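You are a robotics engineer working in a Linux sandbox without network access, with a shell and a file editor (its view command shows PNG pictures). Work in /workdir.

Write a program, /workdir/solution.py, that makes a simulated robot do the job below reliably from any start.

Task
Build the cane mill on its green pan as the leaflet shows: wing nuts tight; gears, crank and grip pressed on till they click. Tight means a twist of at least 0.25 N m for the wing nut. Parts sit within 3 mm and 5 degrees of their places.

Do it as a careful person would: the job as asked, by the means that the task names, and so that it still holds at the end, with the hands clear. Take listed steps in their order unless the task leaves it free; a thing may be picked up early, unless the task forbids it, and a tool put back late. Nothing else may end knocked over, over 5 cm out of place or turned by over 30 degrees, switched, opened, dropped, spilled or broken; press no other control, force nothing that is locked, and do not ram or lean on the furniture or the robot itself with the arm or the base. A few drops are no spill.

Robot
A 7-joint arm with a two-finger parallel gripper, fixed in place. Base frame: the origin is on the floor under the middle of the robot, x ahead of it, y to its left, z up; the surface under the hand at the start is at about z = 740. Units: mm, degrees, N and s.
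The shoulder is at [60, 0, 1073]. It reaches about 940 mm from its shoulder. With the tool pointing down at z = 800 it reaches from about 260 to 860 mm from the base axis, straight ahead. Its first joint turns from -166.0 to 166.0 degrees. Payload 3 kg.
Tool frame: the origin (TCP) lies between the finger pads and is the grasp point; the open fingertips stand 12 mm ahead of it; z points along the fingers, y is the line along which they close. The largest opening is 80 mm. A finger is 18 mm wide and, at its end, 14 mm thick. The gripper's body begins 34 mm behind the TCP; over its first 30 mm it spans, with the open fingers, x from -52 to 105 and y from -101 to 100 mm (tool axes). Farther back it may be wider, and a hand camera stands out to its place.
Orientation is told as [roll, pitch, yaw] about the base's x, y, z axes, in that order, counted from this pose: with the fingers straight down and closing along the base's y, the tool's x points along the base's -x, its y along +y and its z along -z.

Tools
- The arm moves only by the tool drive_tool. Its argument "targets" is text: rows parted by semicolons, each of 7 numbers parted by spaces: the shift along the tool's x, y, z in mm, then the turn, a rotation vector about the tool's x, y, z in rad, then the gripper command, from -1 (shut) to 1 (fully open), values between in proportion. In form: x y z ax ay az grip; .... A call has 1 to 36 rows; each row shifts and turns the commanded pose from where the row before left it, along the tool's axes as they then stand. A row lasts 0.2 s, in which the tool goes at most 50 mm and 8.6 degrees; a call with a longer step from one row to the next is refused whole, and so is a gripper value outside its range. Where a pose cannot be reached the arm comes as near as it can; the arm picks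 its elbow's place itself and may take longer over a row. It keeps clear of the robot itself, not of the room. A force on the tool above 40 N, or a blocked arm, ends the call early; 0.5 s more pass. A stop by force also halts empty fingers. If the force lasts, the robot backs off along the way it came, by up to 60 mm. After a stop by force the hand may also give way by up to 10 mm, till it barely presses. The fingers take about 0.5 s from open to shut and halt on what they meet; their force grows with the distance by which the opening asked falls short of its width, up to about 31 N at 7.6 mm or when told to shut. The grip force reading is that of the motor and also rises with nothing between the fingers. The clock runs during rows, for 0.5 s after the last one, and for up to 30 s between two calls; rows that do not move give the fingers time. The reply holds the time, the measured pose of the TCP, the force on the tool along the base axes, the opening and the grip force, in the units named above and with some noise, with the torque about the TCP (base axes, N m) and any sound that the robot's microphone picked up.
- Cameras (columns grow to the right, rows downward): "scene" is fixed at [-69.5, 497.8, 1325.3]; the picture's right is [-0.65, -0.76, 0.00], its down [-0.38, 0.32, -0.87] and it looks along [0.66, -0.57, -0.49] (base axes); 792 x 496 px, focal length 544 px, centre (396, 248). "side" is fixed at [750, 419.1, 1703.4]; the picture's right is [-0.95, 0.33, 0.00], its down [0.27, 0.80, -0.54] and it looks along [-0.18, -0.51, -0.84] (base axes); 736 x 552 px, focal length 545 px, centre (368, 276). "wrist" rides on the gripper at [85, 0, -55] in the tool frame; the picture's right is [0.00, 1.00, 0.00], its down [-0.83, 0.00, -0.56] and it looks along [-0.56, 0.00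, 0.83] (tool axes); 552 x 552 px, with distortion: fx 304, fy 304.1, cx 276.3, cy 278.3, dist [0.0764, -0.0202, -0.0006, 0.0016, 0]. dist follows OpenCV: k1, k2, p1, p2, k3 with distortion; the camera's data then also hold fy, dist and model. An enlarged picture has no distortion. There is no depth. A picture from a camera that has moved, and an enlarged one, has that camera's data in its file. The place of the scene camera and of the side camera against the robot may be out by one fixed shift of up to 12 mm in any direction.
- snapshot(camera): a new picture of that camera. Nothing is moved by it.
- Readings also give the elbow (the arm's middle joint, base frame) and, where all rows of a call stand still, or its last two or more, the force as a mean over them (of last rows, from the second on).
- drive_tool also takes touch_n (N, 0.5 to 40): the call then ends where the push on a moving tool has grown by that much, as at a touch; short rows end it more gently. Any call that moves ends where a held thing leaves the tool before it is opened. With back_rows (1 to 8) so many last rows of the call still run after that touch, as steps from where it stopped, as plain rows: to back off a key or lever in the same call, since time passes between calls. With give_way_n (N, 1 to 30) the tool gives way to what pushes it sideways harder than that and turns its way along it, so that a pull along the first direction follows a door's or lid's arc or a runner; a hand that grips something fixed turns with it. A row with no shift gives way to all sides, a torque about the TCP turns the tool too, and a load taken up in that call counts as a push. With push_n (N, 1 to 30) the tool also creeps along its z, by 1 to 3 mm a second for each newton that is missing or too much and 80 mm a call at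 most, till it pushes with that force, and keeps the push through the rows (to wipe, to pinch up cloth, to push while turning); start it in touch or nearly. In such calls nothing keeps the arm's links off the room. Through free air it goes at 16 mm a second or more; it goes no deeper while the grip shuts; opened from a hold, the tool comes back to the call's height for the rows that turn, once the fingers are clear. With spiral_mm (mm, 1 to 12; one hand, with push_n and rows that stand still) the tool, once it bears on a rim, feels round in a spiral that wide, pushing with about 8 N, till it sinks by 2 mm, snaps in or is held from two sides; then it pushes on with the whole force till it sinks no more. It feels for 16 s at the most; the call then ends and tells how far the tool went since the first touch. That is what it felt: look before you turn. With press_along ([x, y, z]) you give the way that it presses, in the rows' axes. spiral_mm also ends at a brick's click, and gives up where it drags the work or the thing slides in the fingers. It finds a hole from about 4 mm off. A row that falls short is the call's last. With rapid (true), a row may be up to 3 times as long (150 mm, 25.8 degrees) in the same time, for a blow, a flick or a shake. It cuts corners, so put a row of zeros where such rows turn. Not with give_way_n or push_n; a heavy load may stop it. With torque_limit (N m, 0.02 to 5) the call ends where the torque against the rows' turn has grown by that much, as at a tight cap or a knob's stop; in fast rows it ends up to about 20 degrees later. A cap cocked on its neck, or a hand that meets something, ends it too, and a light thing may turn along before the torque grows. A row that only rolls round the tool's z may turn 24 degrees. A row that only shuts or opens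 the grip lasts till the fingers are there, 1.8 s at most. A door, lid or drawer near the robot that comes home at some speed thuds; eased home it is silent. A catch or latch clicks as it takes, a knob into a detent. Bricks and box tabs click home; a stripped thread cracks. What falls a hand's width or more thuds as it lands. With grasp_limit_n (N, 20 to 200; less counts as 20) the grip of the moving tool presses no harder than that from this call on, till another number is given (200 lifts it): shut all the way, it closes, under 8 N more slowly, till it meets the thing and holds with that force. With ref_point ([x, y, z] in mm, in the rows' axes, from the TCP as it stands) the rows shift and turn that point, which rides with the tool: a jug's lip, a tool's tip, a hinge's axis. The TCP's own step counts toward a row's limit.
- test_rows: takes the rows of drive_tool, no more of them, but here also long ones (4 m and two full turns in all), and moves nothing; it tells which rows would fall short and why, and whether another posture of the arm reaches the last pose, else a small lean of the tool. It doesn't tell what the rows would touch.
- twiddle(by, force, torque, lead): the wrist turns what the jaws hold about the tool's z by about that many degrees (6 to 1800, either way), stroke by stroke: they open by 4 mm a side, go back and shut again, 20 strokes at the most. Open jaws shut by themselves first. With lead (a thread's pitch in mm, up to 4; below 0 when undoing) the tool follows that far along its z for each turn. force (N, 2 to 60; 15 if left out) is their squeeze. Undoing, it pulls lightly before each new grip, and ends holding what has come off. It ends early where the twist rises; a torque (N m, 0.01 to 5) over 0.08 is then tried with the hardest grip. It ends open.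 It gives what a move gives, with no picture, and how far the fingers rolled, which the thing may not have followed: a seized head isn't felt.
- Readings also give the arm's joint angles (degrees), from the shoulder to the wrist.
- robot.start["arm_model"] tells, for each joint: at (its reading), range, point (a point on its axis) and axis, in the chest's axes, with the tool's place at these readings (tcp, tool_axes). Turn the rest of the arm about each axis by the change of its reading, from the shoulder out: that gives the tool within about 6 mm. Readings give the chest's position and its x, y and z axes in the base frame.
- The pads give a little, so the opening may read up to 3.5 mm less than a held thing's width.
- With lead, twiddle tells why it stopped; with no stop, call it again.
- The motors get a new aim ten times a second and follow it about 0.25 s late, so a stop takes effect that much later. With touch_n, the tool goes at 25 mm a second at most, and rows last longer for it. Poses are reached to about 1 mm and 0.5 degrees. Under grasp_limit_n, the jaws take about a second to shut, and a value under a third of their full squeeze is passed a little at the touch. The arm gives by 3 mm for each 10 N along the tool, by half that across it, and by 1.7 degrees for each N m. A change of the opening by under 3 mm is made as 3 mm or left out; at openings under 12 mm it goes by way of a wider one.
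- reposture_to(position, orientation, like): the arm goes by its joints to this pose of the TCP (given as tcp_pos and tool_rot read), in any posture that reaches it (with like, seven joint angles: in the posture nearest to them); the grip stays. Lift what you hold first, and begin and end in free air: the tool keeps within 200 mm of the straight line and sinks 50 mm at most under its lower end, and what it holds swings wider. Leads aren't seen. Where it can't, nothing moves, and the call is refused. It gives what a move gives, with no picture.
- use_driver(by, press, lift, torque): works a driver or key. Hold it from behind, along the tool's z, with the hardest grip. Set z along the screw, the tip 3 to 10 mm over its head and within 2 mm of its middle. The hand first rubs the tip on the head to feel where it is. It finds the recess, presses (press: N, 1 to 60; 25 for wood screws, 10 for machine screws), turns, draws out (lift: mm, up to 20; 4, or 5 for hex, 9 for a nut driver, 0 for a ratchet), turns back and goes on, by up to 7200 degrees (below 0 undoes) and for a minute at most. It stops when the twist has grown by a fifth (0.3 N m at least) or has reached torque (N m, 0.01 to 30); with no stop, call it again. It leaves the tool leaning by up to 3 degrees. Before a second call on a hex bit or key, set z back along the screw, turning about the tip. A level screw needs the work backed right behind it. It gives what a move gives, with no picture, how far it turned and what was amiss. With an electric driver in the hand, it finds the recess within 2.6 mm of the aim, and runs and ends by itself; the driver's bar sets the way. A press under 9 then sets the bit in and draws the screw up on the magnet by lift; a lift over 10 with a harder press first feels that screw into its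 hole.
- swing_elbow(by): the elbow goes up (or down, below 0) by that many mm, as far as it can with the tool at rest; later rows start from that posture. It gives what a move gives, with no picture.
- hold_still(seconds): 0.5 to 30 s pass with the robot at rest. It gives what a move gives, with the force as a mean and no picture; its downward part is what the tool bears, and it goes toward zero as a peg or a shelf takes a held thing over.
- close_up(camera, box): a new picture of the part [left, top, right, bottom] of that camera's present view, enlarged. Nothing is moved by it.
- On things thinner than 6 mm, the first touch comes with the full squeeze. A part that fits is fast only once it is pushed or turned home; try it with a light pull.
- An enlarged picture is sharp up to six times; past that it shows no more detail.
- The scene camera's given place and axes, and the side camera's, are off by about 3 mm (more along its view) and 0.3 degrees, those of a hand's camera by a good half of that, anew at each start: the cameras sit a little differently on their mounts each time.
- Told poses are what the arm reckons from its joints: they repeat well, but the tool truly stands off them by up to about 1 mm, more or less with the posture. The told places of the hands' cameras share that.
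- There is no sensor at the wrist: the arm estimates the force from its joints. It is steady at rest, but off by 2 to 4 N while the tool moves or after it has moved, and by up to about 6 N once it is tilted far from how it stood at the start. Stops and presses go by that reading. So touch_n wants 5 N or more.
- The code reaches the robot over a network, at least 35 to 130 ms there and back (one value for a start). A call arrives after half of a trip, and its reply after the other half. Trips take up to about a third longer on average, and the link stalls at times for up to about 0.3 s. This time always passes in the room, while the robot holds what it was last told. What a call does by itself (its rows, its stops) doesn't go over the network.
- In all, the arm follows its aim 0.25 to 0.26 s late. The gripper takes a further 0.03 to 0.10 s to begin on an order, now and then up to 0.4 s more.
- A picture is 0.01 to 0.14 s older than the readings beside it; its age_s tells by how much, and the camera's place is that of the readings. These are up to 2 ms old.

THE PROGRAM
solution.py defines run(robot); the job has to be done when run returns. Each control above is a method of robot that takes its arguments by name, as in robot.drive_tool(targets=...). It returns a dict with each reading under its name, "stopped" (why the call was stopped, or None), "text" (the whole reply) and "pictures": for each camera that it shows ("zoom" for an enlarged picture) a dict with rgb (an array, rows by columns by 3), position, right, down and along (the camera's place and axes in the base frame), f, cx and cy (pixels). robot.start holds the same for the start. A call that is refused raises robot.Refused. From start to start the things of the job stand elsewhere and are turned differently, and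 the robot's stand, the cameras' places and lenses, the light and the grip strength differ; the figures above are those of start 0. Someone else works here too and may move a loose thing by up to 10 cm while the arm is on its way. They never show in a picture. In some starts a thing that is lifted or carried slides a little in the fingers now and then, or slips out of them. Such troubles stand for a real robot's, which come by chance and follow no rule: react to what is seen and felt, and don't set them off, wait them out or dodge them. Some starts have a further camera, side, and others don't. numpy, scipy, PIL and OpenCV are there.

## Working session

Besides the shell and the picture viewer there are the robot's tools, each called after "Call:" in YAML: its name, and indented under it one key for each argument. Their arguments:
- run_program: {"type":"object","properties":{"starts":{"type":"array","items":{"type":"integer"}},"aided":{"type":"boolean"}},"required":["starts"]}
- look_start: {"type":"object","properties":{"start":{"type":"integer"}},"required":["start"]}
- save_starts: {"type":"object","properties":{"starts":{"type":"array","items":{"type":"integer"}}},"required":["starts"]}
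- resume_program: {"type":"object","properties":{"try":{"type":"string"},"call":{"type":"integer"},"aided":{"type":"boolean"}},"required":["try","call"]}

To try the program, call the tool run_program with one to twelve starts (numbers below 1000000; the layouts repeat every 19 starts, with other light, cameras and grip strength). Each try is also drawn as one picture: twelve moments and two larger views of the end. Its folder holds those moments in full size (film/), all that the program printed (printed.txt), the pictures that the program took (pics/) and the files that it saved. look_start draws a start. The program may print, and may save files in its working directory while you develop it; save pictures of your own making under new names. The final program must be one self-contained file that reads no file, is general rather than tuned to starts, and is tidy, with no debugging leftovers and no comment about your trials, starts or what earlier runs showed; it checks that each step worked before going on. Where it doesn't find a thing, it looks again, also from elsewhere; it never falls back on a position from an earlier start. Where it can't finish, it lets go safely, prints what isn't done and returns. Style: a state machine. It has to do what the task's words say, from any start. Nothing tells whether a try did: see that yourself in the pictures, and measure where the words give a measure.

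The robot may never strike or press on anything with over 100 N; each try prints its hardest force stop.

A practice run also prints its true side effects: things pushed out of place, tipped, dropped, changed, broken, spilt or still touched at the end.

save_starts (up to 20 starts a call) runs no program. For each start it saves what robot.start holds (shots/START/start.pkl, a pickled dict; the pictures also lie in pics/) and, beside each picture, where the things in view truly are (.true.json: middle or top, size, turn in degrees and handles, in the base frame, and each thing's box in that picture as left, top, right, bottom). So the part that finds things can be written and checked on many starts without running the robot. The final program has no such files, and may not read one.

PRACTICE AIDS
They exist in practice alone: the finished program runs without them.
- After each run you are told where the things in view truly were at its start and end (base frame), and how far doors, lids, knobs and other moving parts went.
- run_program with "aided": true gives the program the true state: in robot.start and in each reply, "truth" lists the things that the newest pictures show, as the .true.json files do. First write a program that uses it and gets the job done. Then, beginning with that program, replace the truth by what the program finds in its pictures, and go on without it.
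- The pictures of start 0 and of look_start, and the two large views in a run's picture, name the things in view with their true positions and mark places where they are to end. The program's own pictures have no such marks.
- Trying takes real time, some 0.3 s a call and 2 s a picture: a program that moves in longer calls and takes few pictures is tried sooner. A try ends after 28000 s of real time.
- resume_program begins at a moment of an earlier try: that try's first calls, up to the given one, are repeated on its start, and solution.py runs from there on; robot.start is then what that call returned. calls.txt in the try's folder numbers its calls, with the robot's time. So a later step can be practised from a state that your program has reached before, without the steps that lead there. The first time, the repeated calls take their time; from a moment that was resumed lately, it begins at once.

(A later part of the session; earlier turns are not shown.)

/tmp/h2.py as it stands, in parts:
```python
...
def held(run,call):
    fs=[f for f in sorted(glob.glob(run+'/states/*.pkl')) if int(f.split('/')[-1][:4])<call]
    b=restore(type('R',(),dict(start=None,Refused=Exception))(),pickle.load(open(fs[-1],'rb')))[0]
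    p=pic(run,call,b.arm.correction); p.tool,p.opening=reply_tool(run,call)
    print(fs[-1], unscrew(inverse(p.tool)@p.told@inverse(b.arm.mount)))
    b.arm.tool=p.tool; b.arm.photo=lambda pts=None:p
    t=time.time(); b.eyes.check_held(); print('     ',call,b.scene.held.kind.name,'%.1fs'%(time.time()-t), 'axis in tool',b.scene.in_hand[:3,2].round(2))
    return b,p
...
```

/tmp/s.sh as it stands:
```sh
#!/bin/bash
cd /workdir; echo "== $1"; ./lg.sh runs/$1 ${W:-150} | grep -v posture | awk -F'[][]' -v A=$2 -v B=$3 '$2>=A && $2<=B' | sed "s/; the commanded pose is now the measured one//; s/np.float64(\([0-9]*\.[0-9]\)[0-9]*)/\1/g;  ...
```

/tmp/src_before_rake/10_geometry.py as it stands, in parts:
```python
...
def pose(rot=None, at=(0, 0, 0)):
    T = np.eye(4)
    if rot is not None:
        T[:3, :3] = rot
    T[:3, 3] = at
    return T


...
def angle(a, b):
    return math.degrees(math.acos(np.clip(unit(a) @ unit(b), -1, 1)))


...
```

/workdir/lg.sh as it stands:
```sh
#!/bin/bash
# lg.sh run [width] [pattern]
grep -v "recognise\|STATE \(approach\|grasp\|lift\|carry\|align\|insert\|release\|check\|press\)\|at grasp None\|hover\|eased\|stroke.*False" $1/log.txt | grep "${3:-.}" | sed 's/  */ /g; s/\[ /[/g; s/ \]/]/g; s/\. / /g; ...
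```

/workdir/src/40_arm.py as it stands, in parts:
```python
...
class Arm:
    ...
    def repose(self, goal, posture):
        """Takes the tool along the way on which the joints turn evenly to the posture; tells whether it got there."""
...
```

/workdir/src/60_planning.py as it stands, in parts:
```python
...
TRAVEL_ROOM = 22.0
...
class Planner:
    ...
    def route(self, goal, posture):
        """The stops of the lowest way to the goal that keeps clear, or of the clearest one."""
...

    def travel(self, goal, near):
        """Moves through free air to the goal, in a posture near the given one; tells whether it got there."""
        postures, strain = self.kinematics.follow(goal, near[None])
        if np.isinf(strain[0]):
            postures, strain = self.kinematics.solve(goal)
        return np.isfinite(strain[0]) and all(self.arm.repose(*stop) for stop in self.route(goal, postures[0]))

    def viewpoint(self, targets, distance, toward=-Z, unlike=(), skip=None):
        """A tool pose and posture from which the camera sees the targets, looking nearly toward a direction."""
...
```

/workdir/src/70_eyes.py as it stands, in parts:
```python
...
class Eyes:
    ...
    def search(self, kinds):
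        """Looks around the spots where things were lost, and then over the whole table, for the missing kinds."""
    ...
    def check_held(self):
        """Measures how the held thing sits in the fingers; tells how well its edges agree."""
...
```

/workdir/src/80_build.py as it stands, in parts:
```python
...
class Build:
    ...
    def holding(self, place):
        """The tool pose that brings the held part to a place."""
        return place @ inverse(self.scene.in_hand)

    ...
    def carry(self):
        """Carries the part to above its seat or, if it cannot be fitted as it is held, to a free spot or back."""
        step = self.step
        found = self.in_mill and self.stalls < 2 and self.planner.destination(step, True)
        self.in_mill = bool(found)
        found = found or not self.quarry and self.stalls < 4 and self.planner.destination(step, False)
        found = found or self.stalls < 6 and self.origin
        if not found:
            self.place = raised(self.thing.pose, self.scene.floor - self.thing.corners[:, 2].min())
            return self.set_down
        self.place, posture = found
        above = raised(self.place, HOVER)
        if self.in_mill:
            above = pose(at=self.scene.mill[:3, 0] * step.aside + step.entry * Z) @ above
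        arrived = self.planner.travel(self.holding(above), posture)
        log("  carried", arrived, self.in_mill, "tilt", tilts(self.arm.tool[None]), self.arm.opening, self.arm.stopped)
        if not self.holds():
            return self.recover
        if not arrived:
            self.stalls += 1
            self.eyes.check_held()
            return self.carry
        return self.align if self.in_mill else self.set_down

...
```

```bash
cd /workdir && python3 - <<'E'
import glob,re,os
n=0
for run in sorted(glob.glob('runs/04[0-8]_start*')+glob.glob('runs/05[12]_start*')):
    if not os.path.exists(run+'/replies.txt'): continue
    n+=1
    log=open(run+'/log.txt').read().splitlines()
    for blk in open(run+'/replies.txt').read().split('== ')[1:]:
        m=re.search(r'passed its limit at (\d+) N|blocked',blk)
        if m:
            c=int(blk.split()[0]); st=[l for l in log if 'STATE' in l and int(l[1:].split()[0])<c][-1]
            print(run,c,m.group(0),st.split('STATE')[1],blk.split('\n')[0][:70])
print(n)
# how much does the in-hand pose change over a carry into the mill?
import collections,numpy as np
d=collections.defaultdict(list)
for f in sorted(glob.glob('runs/04[3-8]_start*/log.txt')):
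    L=open(f).read().splitlines()
    for i,l in enumerate(L):
        if 'carried True' in l:
            kind=L[i+1].split('STATE')[1].split(None,1)[1] if 'STATE' in L[i+1] else '?'
            m=re.search(r'held \S+ \[(.*?)\] \[(.*?)\]',L[i+2])
            if m: d[kind].append((np.linalg.norm(np.array(m.group(1).split(),float)),np.linalg.norm(np.array(m.group(2).split(),float))))
for k,v in d.items():
    v=np.array(v); print(k,len(v),'>5mm:',int((v[:,0]>5).sum()),'>5deg:',int((v[:,1]>5).sum()),v.max(0).round(1))
E
sed -n 1,30p src/60_planning.py; sed -n '/def check_held/,$p' src/70_eyes.py; sed -n '/def destination/,/# ---- getting/p' src/60_planning.py
```

```text
runs/043_start92 414 blocked  choose wing nut 414 drive_tool {} 2 
runs/043_start92 415 blocked  choose wing nut 415 drive_tool {} 2 
runs/043_start94 502 passed its limit at 40 N  press brass gear 502 drive_tool {'push_n': 27, 'press_along': [-0.003490651415223732, -
runs/043_start95 486 passed its limit at 40 N  grasp brass gear 486 drive_tool {} 1 
runs/052_start166 270 passed its limit at 41 N  carry side roller 270 drive_tool {} 4 
58
strainer 50 >5mm: 0 >5deg: 0 [3.4 0.6]
drive roller 51 >5mm: 0 >5deg: 0 [2.3 2.6]
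side roller 123 >5mm: 6 >5deg: 4 [28.5 28.4]
sleeve 100 >5mm: 0 >5deg: 0 [0.8 0.7]
bridge 52 >5mm: 2 >5deg: 0 [6.3 3.1]
wing nut 105 >5mm: 2 >5deg: 2 [6.2 8.1]
brass gear 49 >5mm: 0 >5deg: 0 [2.8 3.5]
steel gear 106 >5mm: 0 >5deg: 5 [ 1.1 10.3]
crank 96 >5mm: 2 >5deg: 1 [18.4 19.3]
grip 69 >5mm: 0 >5deg: 1 [1.2 7. ]


# ---------------------------------------------------------------- planning

STAND_OFF = 70.0
BACK_OFF = 45.0
LIFT = 35.0
HOVER = 22.0
TRAVEL_ROOM = 22.0
REGRASP = 3.0
FAR = 880.0
FIRM_BITE = 10.0

SKEWS = sorted(itertools.product((0, 15, -15, 30, -30, 42, -42), (0, 7, -7, 14, -14)),
               key=lambda skew: np.abs(skew) @ (1, 1.5))

# grasp is the tool's pose and slew the turn that the closing fingers give the thing, both in the thing's frame;
# span is the gap that the fingers need, width what is left of it, and drag a shift over the table instead of a lift,
# for which the fingers may stay loose around the thing.
Move = collections.namedtuple("Move", "cost grasp posture span width slew drag loose",
                              defaults=[np.eye(4), None, False])
Sweep = collections.namedtuple("Sweep", "index tools posture outcome")
TAKING = [lambda tools: raised(tools, LIFT), lambda tools: tools @ shift(0, 0, -STAND_OFF)]


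def tilts(tools):
    return np.degrees(np.arccos(np.clip(-tools[:, 2, 2], -1, 1)))


class Planner:
    def check_held(self):
        """Measures how the held thing sits in the fingers; tells how well its edges agree."""
        scene, tool = self.scene, self.arm.tool
        thing = scene.held
        thing.pose = T = tool @ scene.in_hand
        picture = self.arm.photo(np.vstack([thing.corners, thing.corners - 10 * Z]))
        pads, closing = carry(tool, PAD_MIDDLE * Z), tool[:3, 1]
        across = unit(np.cross(closing, T[:3, 2] + 0.05 * tool[:3, 2]))
        axes = np.column_stack([across, closing, np.cross(across, closing)])

        def fitted(guess, reaches):
            return self.fit(thing.shape, guess, [picture], IN_FINGERS, reaches, thing, pivot=pads, axes=axes)

        def fitted_near(T, changes):
            rough = [fitted(pose(at=axes @ (x, 0, z)) @ about(pads, turn(closing, droop)) @ T @ turn(Z, spin), (2.5,))
                     for x, z, droop, spin in itertools.product(*changes)]
            return [fitted(guess, (2, 1.2)) for guess, _ in sorted(rough, key=lambda f: -f[1])[:6]]

        def shown(T):
            return len(Trace(picture, thing.shape, T, 1, scene.in_the_way(picture, thing)).index)

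        def merit(found):
            T, edges = found
            slid = np.linalg.norm(carry(T @ inverse(thing.pose), pads) - pads)
            surprise = (gap(T, thing.pose)[1] + slid) / math.sqrt(thing.kind.weight)
            return edges * min(1, shown(T) / expected) - 0.0015 * surprise

        expected = 0.6 * shown(T) + 1
        T, edges = fitted(T, (4, 2.5, 1.2))
        spins = (0, 11, -11) if thing.kind.fold == TEETH else (0,)
        for enough, *changes in ((0.8, (-4, 0, 4), (-5, 0, 5), range(-18, 19, 6), spins),
                                 (0.66, (-8, 0, 8), range(-24, 25, 8), range(-100, 101, 10), (0,)),
                                 (0.8, (-2, 0, 2), (-2, 0, 2), range(-6, 7, 3), (0,))):
            if edges < enough:
                found = max(fitted_near(T, changes), key=merit)
                T, edges = found if merit(found) > merit((T, edges)) + 0.02 else (T, edges)
        log("  held", edges, carry(T, thing.shape.middle) - thing.middle, unscrew(inverse(thing.pose) @ T)[3:] * 57.3)
        if edges > 0.35:
            thing.pose, scene.in_hand = T, inverse(tool) @ T
        return edges
    def destination(self, step, in_mill):
        """The place and posture for the thing as it sits in the hand: in the mill, or else on the table."""
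        thing = self.scene.held
        holds = inverse(self.scene.in_hand)[None], np.array([self.arm.opening])
        if in_mill:
            cost, places, postures = self.settle_in_mill(thing, step, *holds, {})
        else:
            cost, places, postures = self.settle_on_table(thing, step, self.free_spots(thing), *holds, {})
            step.stage = self.staging_effort(thing, step, *holds).argmin() if np.isfinite(cost[0]) else None
        return (places[0], postures[0]) if np.isfinite(cost[0]) else None

    # ---- getting a thing out of a tight or distant spot
```

```bash
cd /workdir && awk '/^== 41[2-6] /{p=1} /^== 417 /{p=0} p' runs/043_start92/replies.txt | grep -E "^==|tcp_pos|contact|joint angles|stopped|blocked" | cut -c1-190; W=130 /tmp/s.sh 043_start92 405 422; awk '/^== 48[5-7] /{p=1} /^== 488 /{p=0} p' runs/043_start95/replies.txt | grep -E "^==|tcp_pos|tool_rot|contact|grip_w|stopped" | cut -c1-150; W=130 /tmp/s.sh 043_start95 478 492
```

```text
== 412 drive_tool {} 1 
tcp_pos: [174.2, 711.4, 759.5]
contact_force: [-0.4, 2.4, 3.1]
joint angles: [120.0, 66.3, -42.6, 103.9, -5.1, -12.3, -107.7]
== 413 drive_tool {} 5 
tcp_pos: [144.9, 671.3, 808.2]
contact_force: [0.7, 0.7, 1.7]
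joint angles: [129.6, 57.4, -47.3, 117.5, -5.5, -13.9, -107.7]
== 414 drive_tool {} 2 
tcp_pos: [144.8, 671.8, 808.5]
contact_force: [1.8, 0.6, 0.4]
joint angles: [129.6, 57.5, -47.4, 117.4, -5.7, -13.8, -107.4]
stopped in row 1: the arm was blocked (arm near the robot's body); the commanded pose is now the measured one
== 415 drive_tool {} 2 
tcp_pos: [144.5, 671.9, 809.8]
contact_force: [1.0, 0.7, 0.4]
joint angles: [129.7, 57.3, -47.6, 117.5, -6.2, -13.8, -107.0]
stopped in row 2: the arm was blocked (arm near the robot's body); the commanded pose is now the measured one
== 416 close_up {'camera': 'wrist', 'box': [0, 0, 552, 552]} 1 
== 043_start92
[407] confirm wing nut 0.74 0 [0.3 0.3 -0.2] 0.14
[411] width 0.0 48.6 23.4 [0.8 1 1.5]
[413] choose wing nut
[416] left peg board [214.9 725.5 753]
[416] left wing nut [174.9 709.6 749.1]
[418] search wing nut
[418] missing []
[418] choose wing nut
[420] confirm wing nut 0.82 0 [0 -0.5 -0.1] 0.17
== 485 drive_tool {'touch_n': 9} 4 
tcp_pos: [421.4, -386.8, 769.0]
tool_rot: [0.0, 0.5, -70.0]
contact_force: [2.7, 1.6, 0.5]
grip_width: 45.8
== 486 drive_tool {} 1 
tcp_pos: [421.3, -386.8, 769.0]
tool_rot: [0.1, 0.5, -70.0]
contact_force: [-0.1, 2.1, 1.2]
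grip_width: 25.5
stopped in row 1: the force on the tool passed its limit at 40 N (the readings are from after the stop); the commanded pose is now the measured one
== 487 drive_tool {'touch_n': 18} 8 
tcp_pos: [421.2, -386.4, 804.1]
tool_rot: [0.1, 0.5, -70.0]
contact_force: [0.6, 0.1, -1.5]
grip_width: 25.5
== 043_start95
[478] confirm brass gear 0.83 0 [0.5 -0.1 0.1] 0.12
[479] move 0.91 True grasp at [0 0 28] w 26 tilt [0.1] at [422 -386.1 754.4]
[482] confirm brass gear 0.84 0 [0 -0.2 0] 0.34
[486] width 25.5 26 30.1 [-0.1 2.1 1.2]
[488] held 0.87 [-0.2 0.4 0.4] [-0.2 0 -0.1]
```

```bash
cd /workdir && python3 - <<'E'
def edit(p,pairs):
    s=open(p).read()
    for a,b in pairs:
        assert s.count(a)==1,a
        s=s.replace(a,b)
    open(p,'w').write(s)
edit('src/60_planning.py',[('''    def travel(self, goal, near):
        """Moves through free air to the goal, in a posture near the given one; tells whether it got there."""
''','''    def travel(self, goal, near, all_clear=lambda: True):
        """Moves through free air to the goal, in a posture near the given one; tells whether it got there.

        The last leg is only made if all_clear says so.
        """
'''),
('''        return np.isfinite(strain[0]) and all(self.arm.repose(*stop) for stop in self.route(goal, postures[0]))
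''','''        if np.isinf(strain[0]):
            return False
        *stops, last = self.route(goal, postures[0])
        return all(self.arm.repose(*stop) for stop in stops) and all_clear() and self.arm.repose(*last)
''')])
s=open('src/70_eyes.py').read()
s+='''
    def held_as_before(self):
        """Whether the held thing has stayed about where it was in the fingers."""
        scene, before = self.scene, self.scene.in_hand
        self.check_held()
        moved = carry(scene.in_hand, scene.held.shape.box) - carry(before, scene.held.shape.box)
        log("  swung", np.linalg.norm(moved, axis=1).max())
        return np.linalg.norm(moved, axis=1).max() < TRAVEL_ROOM / 2
'''
open('src/70_eyes.py','w').write(s)
edit('src/80_build.py',[('''        arrived = self.planner.travel(self.holding(above), posture)
''','''        may_swing = angle(self.thing.pose[:3, 2], above[:3, 2]) > 30
        arrived = self.planner.travel(self.holding(above), posture, lambda: not may_swing or self.eyes.held_as_before())
''')])
E
python3 final.py && ./build.sh exp/devlog.py exp/full.py
```

```text
2687 lines
```

Call:
run_program:
  starts: [170,173,180,183,184,185,188,189,192,199,201,204]
  aided: true

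```text
start 170: the program ran to its end; ended at 1096 s after 719 calls; force stops 0; side effects: none; picture: runs/053_start170/film.png
truly, at the start (base frame, mm): side roller middle [769.0, 212.0, 767.0], turned -72.0 degrees; side roller middle [732.0, 274.0, 810.0], turned -6.0 degrees; drive roller middle [550.0, 31.0, 822.0], turned 28.0 degrees; spacer sleeve middle [553.0, 221.0, 796.0], turned -79.0 degrees; spacer sleeve middle [568.0, 142.0, 796.0], turned -79.0 degrees; mill bridge middle [724.0, -458.0, 750.0], turned -108.0 degrees; juice strainer middle [458.0, 186.0, 756.0], turned 114.0 degrees; wing nut middle [418.0, -248.0, 751.0], turned 146.0 degrees; wing nut middle [409.0, -79.0, 751.0], turned -30.0 degrees; brass gear middle [354.0, -384.0, 754.0], turned 164.0 degrees; steel gear middle [711.0, -196.0, 752.0], turned 92.0 degrees; steel gear middle [499.0, -586.0, 752.0], turned -119.0 degrees; mill crank middle [597.0, -472.0, 752.0], turned 94.0 degrees; crank grip middle [388.0, -601.0, 754.0], turned 31.0 degrees
truly, at the end (base frame, mm): side roller middle [582.0, -256.0, 852.0], turned -74.0 degrees; side roller middle [582.0, -144.0, 852.0], turned 35.0 degrees; drive roller middle [582.0, -201.0, 865.0], turned -1.0 degrees; spacer sleeve middle [581.0, -325.0, 828.0], turned 169.0 degrees; spacer sleeve middle [582.0, -75.0, 828.0], turned -158.0 degrees; mill bridge middle [582.0, -200.0, 886.0], turned -90.0 degrees; juice strainer middle [511.0, -200.0, 786.0], turned 67.0 degrees; wing nut middle [582.0, -75.0, 907.0], turned -141.0 degrees; wing nut middle [582.0, -325.0, 907.0], turned -129.0 degrees; brass gear middle [582.0, -201.0, 911.0], turned 110.0 degrees; steel gear middle [582.0, -144.0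, 910.0], turned 40.0 degrees; steel gear middle [582.0, -255.0, 910.0], turned 101.0 degrees; mill crank middle [582.0, -255.0, 946.0], turned -90.0 degrees; crank grip middle [582.0, -312.0, 966.0], turned -91.0 degrees; peg board middle [560.0, 182.0, 754.0], turned -79.0 degrees
The brass gear slipped from the fingers.
Looking again for: brass gear
The steel gear slipped from the fingers.
Looking again for: steel gear
Done.

start 173: the program ran to its end; ended at 1076 s after 732 calls; force stops 0; side effects: none; picture: runs/053_start173/film.png
truly, at the start (base frame, mm): side roller middle [575.0, 561.0, 810.0], turned -66.0 degrees; side roller middle [757.0, 240.0, 767.0], turned -93.0 degrees; drive roller middle [796.0, 302.0, 822.0], turned 164.0 degrees; spacer sleeve middle [562.0, 425.0, 796.0], turned -90.0 degrees; spacer sleeve middle [562.0, 345.0, 796.0], turned -90.0 degrees; mill bridge middle [651.0, -478.0, 750.0], turned 62.0 degrees; juice strainer middle [448.0, 428.0, 756.0], turned 46.0 degrees; wing nut middle [691.0, 129.0, 751.0], turned 3.0 degrees; wing nut middle [730.0, 78.0, 751.0], turned -133.0 degrees; brass gear middle [447.0, -222.0, 754.0], turned 90.0 degrees; steel gear middle [356.0, -414.0, 752.0], turned 147.0 degrees; steel gear middle [386.0, -35.0, 752.0], turned -129.0 degrees; mill crank middle [707.0, -61.0, 752.0], turned 69.0 degrees; crank grip middle [636.0, -192.0, 754.0], turned -106.0 degrees
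truly, at the end (base frame, mm): side roller middle [582.0, -56.0, 852.0], turned 19.0 degrees; side roller middle [582.0, 56.0, 852.0], turned 148.0 degrees; drive roller middle [582.0, -1.0, 865.0], turned -42.0 degrees; spacer sleeve middle [582.0, -124.0, 828.0], turned 101.0 degrees; spacer sleeve middle [582.0, 125.0, 828.0], turned 67.0 degrees; mill bridge middle [582.0, 0.0, 886.0], turned 90.0 degrees; juice strainer middle [512.0, 0.0, 786.0], turned 169.0 degrees; wing nut middle [582.0, 125.0, 907.0], turned -21.0 degrees; wing nut middle [582.0, -125.0, 907.0], turned 141.0 degrees; brass gear middle [582.0, -1.0, 911.0], turned 139.0 degrees; steel gear middle [581.0, 56.0, 910.0], turned 140.0 degrees; steel gear middle [582.0, -56.0, 910.0], turned 173.0 degrees; mill crank middle [582.0, -55.0, 946.0], turned -90.0 degrees; crank grip middle [582.0, -112.0, 966.0], turned 139.0 degrees
Looking again for: brass gear
Done.

start 180: the program ran to its end; ended at 553 s after 286 calls; force stops 0; side effects: none; picture: runs/053_start180/film.png
truly, at the start (base frame, mm): side roller middle [756.0, 462.0, 767.0], turned -83.0 degrees; side roller middle [727.0, 81.0, 810.0], turned -57.0 degrees; drive roller middle [766.0, 329.0, 822.0], turned -7.0 degrees; spacer sleeve middle [536.0, 395.0, 796.0], turned -98.0 degrees; spacer sleeve middle [525.0, 315.0, 796.0], turned -98.0 degrees; mill bridge middle [643.0, -384.0, 750.0], turned -88.0 degrees; juice strainer middle [327.0, 90.0, 756.0], turned 18.0 degrees; wing nut middle [357.0, 342.0, 751.0], turned -140.0 degrees; wing nut middle [436.0, 291.0, 751.0], turned -153.0 degrees; brass gear middle [426.0, -274.0, 754.0], turned 85.0 degrees; steel gear middle [696.0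, -97.0, 752.0], turned 100.0 degrees; steel gear middle [400.0, -389.0, 752.0], turned 64.0 degrees; mill crank middle [286.0, -115.0, 752.0], turned -108.0 degrees; crank grip middle [761.0, -297.0, 754.0], turned -168.0 degrees; peg board middle [530.0, 355.0, 754.0], turned -98.0 degrees
truly, at the end (base frame, mm): side roller middle [582.0, 56.0, 852.0], turned 148.0 degrees; side roller middle [810.0, -23.0, 767.0], turned -4.0 degrees; drive roller middle [582.0, 0.0, 865.0], turned 141.0 degrees; spacer sleeve middle [536.0, 395.0, 796.0], turned -98.0 degrees; spacer sleeve middle [525.0, 315.0, 796.0], turned -98.0 degrees; mill bridge middle [643.0, -384.0, 750.0], turned -88.0 degrees; juice strainer middle [511.0, 1.0, 786.0], turned -8.0 degrees; wing nut middle [357.0, 342.0, 751.0], turned -140.0 degrees; wing nut middle [436.0, 291.0, 751.0], turned -153.0 degrees; brass gear middle [426.0, -274.0, 754.0], turned 85.0 degrees; steel gear middle [358.0, 493.0, 752.0], turned -172.0 degrees; steel gear middle [400.0, -389.0, 752.0], turned 64.0 degrees; mill crank middle [286.0, -115.0, 752.0], turned -108.0 degrees; crank grip middle [761.0, -297.0, 754.0], turned -168.0 degrees
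The side roller slipped from the fingers.
Looking again for: side roller
Not done: side roller, sleeve, sleeve, bridge, wing nut, wing nut, brass gear, steel gear, steel gear, crank, grip

start 183: the program ran to its end; ended at 1225 s after 814 calls; force stops 0; side effects: none; picture: runs/053_start183/film.png
truly, at the start (base frame, mm): side roller middle [889.0, 326.0, 810.0], turned -139.0 degrees; side roller middle [574.0, 154.0, 768.0], turned -63.0 degrees; drive roller middle [777.0, -96.0, 822.0], turned 48.0 degrees; spacer sleeve middle [520.0, 259.0, 796.0], turned -66.0 degrees; spacer sleeve middle [548.0, 207.0, 800.0], turned -79.0 degrees; mill bridge middle [489.0, -423.0, 750.0], turned -99.0 degrees; juice strainer middle [772.0, 65.0, 756.0], turned -36.0 degrees; wing nut middle [632.0, 260.0, 751.0], turned 99.0 degrees; wing nut middle [499.0, 388.0, 751.0], turned 175.0 degrees; brass gear middle [753.0, -535.0, 754.0], turned -29.0 degrees; steel gear middle [687.0, -372.0, 752.0], turned 174.0 degrees; steel gear middle [393.0, -99.0, 752.0], turned 176.0 degrees; mill crank middle [741.0, -268.0, 752.0], turned 25.0 degrees; crank grip middle [627.0, -547.0, 754.0], turned 151.0 degrees
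truly, at the end (base frame, mm): side roller middle [633.0, -106.0, 852.0], turned -10.0 degrees; side roller middle [632.0, 6.0, 852.0], turned -77.0 degrees; drive roller middle [632.0, -51.0, 865.0], turned -65.0 degrees; spacer sleeve middle [631.0, 75.0, 828.0], turned 161.0 degrees; spacer sleeve middle [632.0, -175.0, 828.0], turned -19.0 degrees; mill bridge middle [632.0, -50.0, 886.0], turned 90.0 degrees; juice strainer middle [562.0, -50.0, 786.0], turned -27.0 degrees; wing nut middle [632.0, -175.0, 907.0], turned 54.0 degrees; wing nut middle [632.0, 75.0, 907.0], turned 101.0 degrees; brass gear middle [632.0, -51.0, 911.0], turned -156.0 degrees; steel gear middle [632.0, -106.0, 910.0], turned 176.0 degrees; steel gear middle [632.0, 6.0, 910.0], turned 139.0 degrees; mill crank middle [632.0, -105.0, 946.0], turned -90.0 degrees; crank grip middle [632.0, -162.0, 966.0], turned -95.0 degrees
The strainer slipped from the fingers.
Looking again for: strainer
The strainer slipped from the fingers.
Looking again for: strainer
The crank slipped from the fingers.
Looking again for: crank
The crank slipped from the fingers.
Looking again for: crank
Done.

start 184: the program ran to its end; ended at 1066 s after 686 calls; force stops 0; side effects: none; picture: runs/053_start184/film.png
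truly, at the start (base frame, mm): side roller middle [817.0, 458.0, 810.0], turned -128.0 degrees; side roller middle [764.0, 403.0, 767.0], turned -90.0 degrees; drive roller middle [367.0, 283.0, 822.0], turned 29.0 degrees; spacer sleeve middle [469.0, 442.0, 796.0], turned -108.0 degrees; spacer sleeve middle [444.0, 366.0, 796.0], turned -108.0 degrees; mill bridge middle [615.0, -293.0, 750.0], turned -89.0 degrees; juice strainer middle [391.0, 107.0, 756.0], turned 113.0 degrees; wing nut middle [734.0, 271.0, 751.0], turned 15.0 degrees; wing nut middle [447.0, 534.0, 751.0], turned 148.0 degrees; brass gear middle [713.0, -134.0, 754.0], turned -176.0 degrees; steel gear middle [706.0, 98.0, 752.0], turned 21.0 degrees; steel gear middle [443.0, -224.0, 752.0], turned -32.0 degrees; mill crank middle [545.0, -304.0, 752.0], turned -87.0 degrees; crank grip middle [786.0, -206.0, 754.0], turned -175.0 degrees
truly, at the end (base frame, mm): side roller middle [582.0, 44.0, 852.0], turned 4.0 degrees; side roller middle [582.0, 156.0, 852.0], turned 125.0 degrees; drive roller middle [582.0, 100.0, 865.0], turned -63.0 degrees; spacer sleeve middle [582.0, -25.0, 828.0], turned 79.0 degrees; spacer sleeve middle [581.0, 225.0, 828.0], turned -95.0 degrees; mill bridge middle [582.0, 100.0, 886.0], turned -90.0 degrees; juice strainer middle [511.0, 99.0, 786.0], turned 111.0 degrees; wing nut middle [582.0, -25.0, 907.0], turned 45.0 degrees; wing nut middle [582.0, 225.0, 907.0], turned -158.0 degrees; brass gear middle [583.0, 100.0, 911.0], turned 40.0 degrees; steel gear middle [582.0, 44.0, 910.0], turned -58.0 degrees; steel gear middle [582.0, 156.0, 910.0], turned -123.0 degrees; mill crank middle [582.0, 46.0, 947.0], turned -90.0 degrees; crank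 grip middle [582.0, -11.0, 967.0], turned -35.0 degrees
Done.

start 185: the program ran to its end; ended at 1166 s after 745 calls; force stops 0; side effects: none; picture: runs/053_start185/film.png
truly, at the start (base frame, mm): side roller middle [718.0, 429.0, 767.0], turned 175.0 degrees; side roller middle [848.0, 217.0, 810.0], turned 19.0 degrees; drive roller middle [562.0, 126.0, 767.0], turned 82.0 degrees; spacer sleeve middle [554.0, 323.0, 796.0], turned -104.0 degrees; spacer sleeve middle [535.0, 245.0, 796.0], turned -104.0 degrees; mill bridge middle [704.0, -519.0, 750.0], turned -92.0 degrees; juice strainer middle [743.0, -54.0, 756.0], turned -6.0 degrees; wing nut middle [486.0, 16.0, 751.0], turned -79.0 degrees; wing nut middle [472.0, 125.0, 751.0], turned -77.0 degrees; brass gear middle [396.0, -362.0, 754.0], turned -25.0 degrees; steel gear middle [780.0, -136.0, 752.0], turned 99.0 degrees; steel gear middle [566.0, -504.0, 752.0], turned 110.0 degrees; mill crank middle [461.0, -103.0, 752.0], turned -98.0 degrees; crank grip middle [828.0, -439.0, 754.0], turned 89.0 degrees; peg board middle [545.0, 284.0, 754.0], turned -104.0 degrees
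truly, at the end (base frame, mm): side roller middle [632.0, -44.0, 852.0], turned -162.0 degrees; side roller middle [632.0, -157.0, 852.0], turned 137.0 degrees; drive roller middle [632.0, -101.0, 865.0], turned 25.0 degrees; spacer sleeve middle [632.0, -225.0, 828.0], turned -173.0 degrees; spacer sleeve middle [632.0, 24.0, 828.0], turned 135.0 degrees; mill bridge middle [632.0, -101.0, 886.0], turned -90.0 degrees; juice strainer middle [561.0, -101.0, 786.0], turned -2.0 degrees; wing nut middle [632.0, 25.0, 907.0], turned 51.0 degrees; wing nut middle [632.0, -225.0, 907.0], turned 39.0 degrees; brass gear middle [632.0, -102.0, 911.0], turned -121.0 degrees; steel gear middle [632.0, -156.0, 910.0], turned 8.0 degrees; steel gear middle [632.0, -44.0, 910.0], turned 106.0 degrees; mill crank middle [632.0, -155.0, 946.0], turned -90.0 degrees; crank grip middle [632.0, -212.0, 966.0], turned -118.0 degrees
Done.

start 188: the program ran to its end; ended at 1089 s after 734 calls; force stops 0; side effects: none; picture: runs/053_start188/film.png
truly, at the start (base frame, mm): side roller middle [874.0, 323.0, 767.0], turned 90.0 degrees; side roller middle [759.0, 301.0, 767.0], turned 54.0 degrees; drive roller middle [355.0, 130.0, 822.0], turned -97.0 degrees; spacer sleeve middle [516.0, 329.0, 796.0], turned -82.0 degrees; spacer sleeve middle [527.0, 250.0, 796.0], turned -82.0 degrees; mill bridge middle [651.0, -435.0, 750.0], turned -48.0 degrees; juice strainer middle [438.0, 349.0, 756.0], turned -64.0 degrees; wing nut middle [504.0, 468.0, 751.0], turned 138.0 degrees; wing nut middle [715.0, 194.0, 751.0], turned -12.0 degrees; brass gear middle [473.0, -438.0, 754.0], turned -36.0 degrees; steel gear middle [434.0, 66.0, 752.0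], turned -179.0 degrees; steel gear middle [678.0, 76.0, 752.0], turned -116.0 degrees; mill crank middle [393.0, -144.0, 752.0], turned 144.0 degrees; crank grip middle [624.0, -223.0, 754.0], turned -111.0 degrees; peg board middle [522.0, 290.0, 754.0], turned -82.0 degrees; roller rack middle [650.0, 348.0, 749.0], turned -96.0 degrees
truly, at the end (base frame, mm): side roller middle [582.0, -56.0, 852.0], turned -180.0 degrees; side roller middle [582.0, 56.0, 852.0], turned 39.0 degrees; drive roller middle [582.0, -1.0, 865.0], turned -132.0 degrees; spacer sleeve middle [582.0, -125.0, 828.0], turned 147.0 degrees; spacer sleeve middle [582.0, 124.0, 828.0], turned -86.0 degrees; mill bridge middle [582.0, 0.0, 886.0], turned -90.0 degrees; juice strainer middle [512.0, 0.0, 786.0], turned 91.0 degrees; wing nut middle [582.0, 125.0, 907.0], turned -92.0 degrees; wing nut middle [582.0, -125.0, 907.0], turned -128.0 degrees; brass gear middle [582.0, -2.0, 911.0], turned -122.0 degrees; steel gear middle [582.0, 56.0, 910.0], turned -123.0 degrees; steel gear middle [582.0, -56.0, 910.0], turned 172.0 degrees; mill crank middle [582.0, -55.0, 947.0], turned -90.0 degrees; crank grip middle [582.0, -112.0, 966.0], turned 15.0 degrees
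Done.

start 189: the program ran to its end; ended at 1051 s after 668 calls; force stops 0; side effects: none; picture: runs/053_start189/film.png
truly, at the start (base frame, mm): side roller middle [769.0, 212.0, 767.0], turned -72.0 degrees; side roller middle [732.0, 274.0, 810.0], turned -6.0 degrees; drive roller middle [550.0, 31.0, 822.0], turned 28.0 degrees; spacer sleeve middle [553.0, 221.0, 796.0], turned -79.0 degrees; spacer sleeve middle [568.0, 142.0, 796.0], turned -79.0 degrees; mill bridge middle [724.0, -458.0, 750.0], turned -108.0 degrees; juice strainer middle [458.0, 186.0, 756.0], turned 114.0 degrees; wing nut middle [418.0, -248.0, 751.0], turned 146.0 degrees; wing nut middle [409.0, -79.0, 751.0], turned -30.0 degrees; brass gear middle [354.0, -384.0, 754.0], turned 164.0 degrees; steel gear middle [711.0, -196.0, 752.0], turned 92.0 degrees; steel gear middle [499.0, -586.0, 752.0], turned -119.0 degrees; mill crank middle [597.0, -472.0, 752.0], turned 94.0 degrees; crank grip middle [388.0, -601.0, 754.0], turned 31.0 degrees
truly, at the end (base frame, mm): side roller middle [582.0, -256.0, 852.0], turned -73.0 degrees; side roller middle [582.0, -144.0, 852.0], turned -97.0 degrees; drive roller middle [582.0, -200.0, 865.0], turned 0.0 degrees; spacer sleeve middle [582.0, -326.0, 828.0], turned 12.0 degrees; spacer sleeve middle [582.0, -75.0, 828.0], turned 99.0 degrees; mill bridge middle [582.0, -200.0, 886.0], turned 90.0 degrees; juice strainer middle [512.0, -200.0, 786.0], turned 87.0 degrees; wing nut middle [582.0, -75.0, 907.0], turned -165.0 degrees; wing nut middle [582.0, -325.0, 907.0], turned -124.0 degrees; brass gear middle [583.0, -201.0, 911.0], turned 41.0 degrees; steel gear middle [583.0, -143.0, 910.0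], turned 42.0 degrees; steel gear middle [582.0, -256.0, 910.0], turned 172.0 degrees; mill crank middle [582.0, -255.0, 947.0], turned -91.0 degrees; crank grip middle [582.0, -312.0, 966.0], turned -88.0 degrees; peg board middle [560.0, 182.0, 754.0], turned -79.0 degrees
Done.

start 192: the program ran to its end; ended at 1072 s after 720 calls; force stops 0; side effects: none; picture: runs/053_start192/film.png
truly, at the start (base frame, mm): side roller middle [575.0, 561.0, 810.0], turned -66.0 degrees; side roller middle [757.0, 240.0, 767.0], turned -93.0 degrees; drive roller middle [796.0, 302.0, 822.0], turned 164.0 degrees; spacer sleeve middle [562.0, 425.0, 796.0], turned -90.0 degrees; spacer sleeve middle [562.0, 345.0, 796.0], turned -90.0 degrees; mill bridge middle [651.0, -478.0, 750.0], turned 62.0 degrees; juice strainer middle [448.0, 428.0, 756.0], turned 46.0 degrees; wing nut middle [691.0, 129.0, 751.0], turned 3.0 degrees; wing nut middle [730.0, 78.0, 751.0], turned -133.0 degrees; brass gear middle [447.0, -222.0, 754.0], turned 90.0 degrees; steel gear middle [356.0, -414.0, 752.0], turned 147.0 degrees; steel gear middle [386.0, -35.0, 752.0], turned -129.0 degrees; mill crank middle [707.0, -61.0, 752.0], turned 69.0 degrees; crank grip middle [636.0, -192.0, 754.0], turned -106.0 degrees
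truly, at the end (base frame, mm): side roller middle [582.0, -56.0, 852.0], turned 16.0 degrees; side roller middle [582.0, 56.0, 852.0], turned 126.0 degrees; drive roller middle [582.0, 0.0, 865.0], turned -30.0 degrees; spacer sleeve middle [582.0, -125.0, 828.0], turned 56.0 degrees; spacer sleeve middle [582.0, 125.0, 828.0], turned -35.0 degrees; mill bridge middle [582.0, 0.0, 886.0], turned -90.0 degrees; juice strainer middle [511.0, 0.0, 786.0], turned 11.0 degrees; wing nut middle [582.0, 125.0, 907.0], turned -24.0 degrees; wing nut middle [582.0, -125.0, 907.0], turned 135.0 degrees; brass gear middle [583.0, -1.0, 911.0], turned -23.0 degrees; steel gear middle [582.0, 56.0, 910.0], turned -129.0 degrees; steel gear middle [582.0, -56.0, 910.0], turned 171.0 degrees; mill crank middle [582.0, -54.0, 947.0], turned -90.0 degrees; crank grip middle [581.0, -111.0, 967.0], turned -84.0 degrees
Done.

start 199: the program ran to its end; ended at 1185 s after 755 calls; force stops 0; side effects: none; picture: runs/053_start199/film.png
truly, at the start (base frame, mm): side roller middle [757.0, 461.0, 767.0], turned -83.0 degrees; side roller middle [727.0, 81.0, 810.0], turned -57.0 degrees; drive roller middle [766.0, 329.0, 822.0], turned -7.0 degrees; spacer sleeve middle [536.0, 394.0, 796.0], turned -98.0 degrees; spacer sleeve middle [525.0, 315.0, 796.0], turned -98.0 degrees; mill bridge middle [643.0, -384.0, 750.0], turned -88.0 degrees; juice strainer middle [327.0, 90.0, 756.0], turned 18.0 degrees; wing nut middle [357.0, 342.0, 751.0], turned -140.0 degrees; wing nut middle [436.0, 291.0, 751.0], turned -153.0 degrees; brass gear middle [426.0, -274.0, 754.0], turned 85.0 degrees; steel gear middle [696.0, -97.0, 752.0], turned 100.0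 degrees; steel gear middle [400.0, -389.0, 752.0], turned 64.0 degrees; mill crank middle [286.0, -115.0, 752.0], turned -108.0 degrees; crank grip middle [761.0, -297.0, 754.0], turned -168.0 degrees
truly, at the end (base frame, mm): side roller middle [582.0, -56.0, 852.0], turned 62.0 degrees; side roller middle [582.0, 56.0, 852.0], turned 57.0 degrees; drive roller middle [582.0, 0.0, 865.0], turned 164.0 degrees; spacer sleeve middle [582.0, -126.0, 828.0], turned 104.0 degrees; spacer sleeve middle [582.0, 125.0, 828.0], turned -179.0 degrees; mill bridge middle [582.0, 0.0, 886.0], turned 90.0 degrees; juice strainer middle [511.0, 0.0, 786.0], turned -8.0 degrees; wing nut middle [582.0, 125.0, 907.0], turned -78.0 degrees; wing nut middle [582.0, -125.0, 907.0], turned -7.0 degrees; brass gear middle [583.0, -1.0, 911.0], turned -24.0 degrees; steel gear middle [582.0, -56.0, 910.0], turned -124.0 degrees; steel gear middle [582.0, 56.0, 910.0], turned 171.0 degrees; mill crank middle [583.0, -55.0, 947.0], turned -90.0 degrees; crank grip middle [583.0, -111.0, 967.0], turned -33.0 degrees
The bridge slipped from the fingers.
Looking again for: bridge
Done.

start 201: the program ran to its end; ended at 1143 s after 768 calls; force stops 0; side effects: none; picture: runs/053_start201/film.png
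truly, at the start (base frame, mm): side roller middle [548.0, 320.0, 810.0], turned 111.0 degrees; side roller middle [898.0, 317.0, 810.0], turned -171.0 degrees; drive roller middle [532.0, -32.0, 822.0], turned 85.0 degrees; spacer sleeve middle [725.0, 346.0, 796.0], turned -94.0 degrees; spacer sleeve middle [719.0, 266.0, 796.0], turned -94.0 degrees; mill bridge middle [829.0, -430.0, 750.0], turned 87.0 degrees; juice strainer middle [580.0, 204.0, 756.0], turned -6.0 degrees; wing nut middle [634.0, 186.0, 751.0], turned -97.0 degrees; wing nut middle [563.0, 98.0, 751.0], turned -117.0 degrees; brass gear middle [506.0, -134.0, 754.0], turned -178.0 degrees; steel gear middle [699.0, -322.0, 752.0], turned -165.0 degrees; steel gear middle [513.0, -460.0, 752.0], turned 139.0 degrees; mill crank middle [868.0, -106.0, 752.0], turned 71.0 degrees; crank grip middle [620.0, -488.0, 754.0], turned -101.0 degrees; peg board middle [722.0, 306.0, 754.0], turned -94.0 degrees
truly, at the end (base frame, mm): side roller middle [732.0, 6.0, 852.0], turned -97.0 degrees; side roller middle [732.0, -106.0, 852.0], turned -122.0 degrees; drive roller middle [732.0, -50.0, 865.0], turned 115.0 degrees; spacer sleeve middle [732.0, -175.0, 828.0], turned -49.0 degrees; spacer sleeve middle [732.0, 76.0, 828.0], turned 101.0 degrees; mill bridge middle [732.0, -50.0, 886.0], turned -90.0 degrees; juice strainer middle [662.0, -50.0, 786.0], turned 117.0 degrees; wing nut middle [732.0, -175.0, 907.0], turned -76.0 degrees; wing nut middle [732.0, 75.0, 907.0], turned 116.0 degrees; brass gear middle [733.0, -51.0, 911.0], turned -61.0 degrees; steel gear middle [732.0, 6.0, 910.0], turned -115.0 degrees; steel gear middle [732.0, -107.0, 910.0], turned -121.0 degrees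; mill crank middle [732.0, -105.0, 947.0], turned -90.0 degrees; crank grip middle [732.0, -162.0, 966.0], turned -106.0 degrees
Done.

start 204: the program ran to its end; ended at 1326 s after 847 calls; force stops 0; side effects: none; picture: runs/053_start204/film.png
truly, at the start (base frame, mm): side roller middle [718.0, 429.0, 767.0], turned 175.0 degrees; side roller middle [848.0, 217.0, 810.0], turned 19.0 degrees; drive roller middle [562.0, 126.0, 767.0], turned 82.0 degrees; spacer sleeve middle [554.0, 323.0, 796.0], turned -104.0 degrees; spacer sleeve middle [535.0, 245.0, 796.0], turned -104.0 degrees; mill bridge middle [704.0, -519.0, 750.0], turned -92.0 degrees; juice strainer middle [743.0, -54.0, 756.0], turned -6.0 degrees; wing nut middle [486.0, 16.0, 751.0], turned -79.0 degrees; wing nut middle [472.0, 125.0, 751.0], turned -77.0 degrees; brass gear middle [396.0, -362.0, 754.0], turned -25.0 degrees; steel gear middle [780.0, -136.0, 752.0], turned 99.0 degrees; steel gear middle [566.0, -504.0, 752.0], turned 110.0 degrees; mill crank middle [461.0, -103.0, 752.0], turned -98.0 degrees; crank grip middle [828.0, -439.0, 754.0], turned 89.0 degrees; peg board middle [545.0, 284.0, 754.0], turned -104.0 degrees
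truly, at the end (base frame, mm): side roller middle [632.0, -44.0, 852.0], turned -27.0 degrees; side roller middle [632.0, -156.0, 852.0], turned 141.0 degrees; drive roller middle [632.0, -100.0, 865.0], turned 38.0 degrees; spacer sleeve middle [632.0, -225.0, 828.0], turned -8.0 degrees; spacer sleeve middle [631.0, 25.0, 828.0], turned -42.0 degrees; mill bridge middle [632.0, -100.0, 886.0], turned -90.0 degrees; juice strainer middle [560.0, -100.0, 786.0], turned -8.0 degrees; wing nut middle [632.0, -225.0, 907.0], turned -67.0 degrees; wing nut middle [632.0, 25.0, 907.0], turned -61.0 degrees; brass gear middle [632.0, -101.0, 911.0], turned -156.0 degrees; steel gear middle [632.0, -156.0, 910.0], turned 9.0 degrees; steel gear middle [632.0, -45.0, 910.0], turned -90.0 degrees; mill crank middle [632.0, -154.0, 947.0], turned -90.0 degrees; crank grip middle [632.0, -211.0, 967.0], turned -21.0 degrees
Looking again for: bridge
The wing nut slipped from the fingers.
Looking again for: wing nut
The grip slipped from the fingers.
Looking again for: grip
Done.
```

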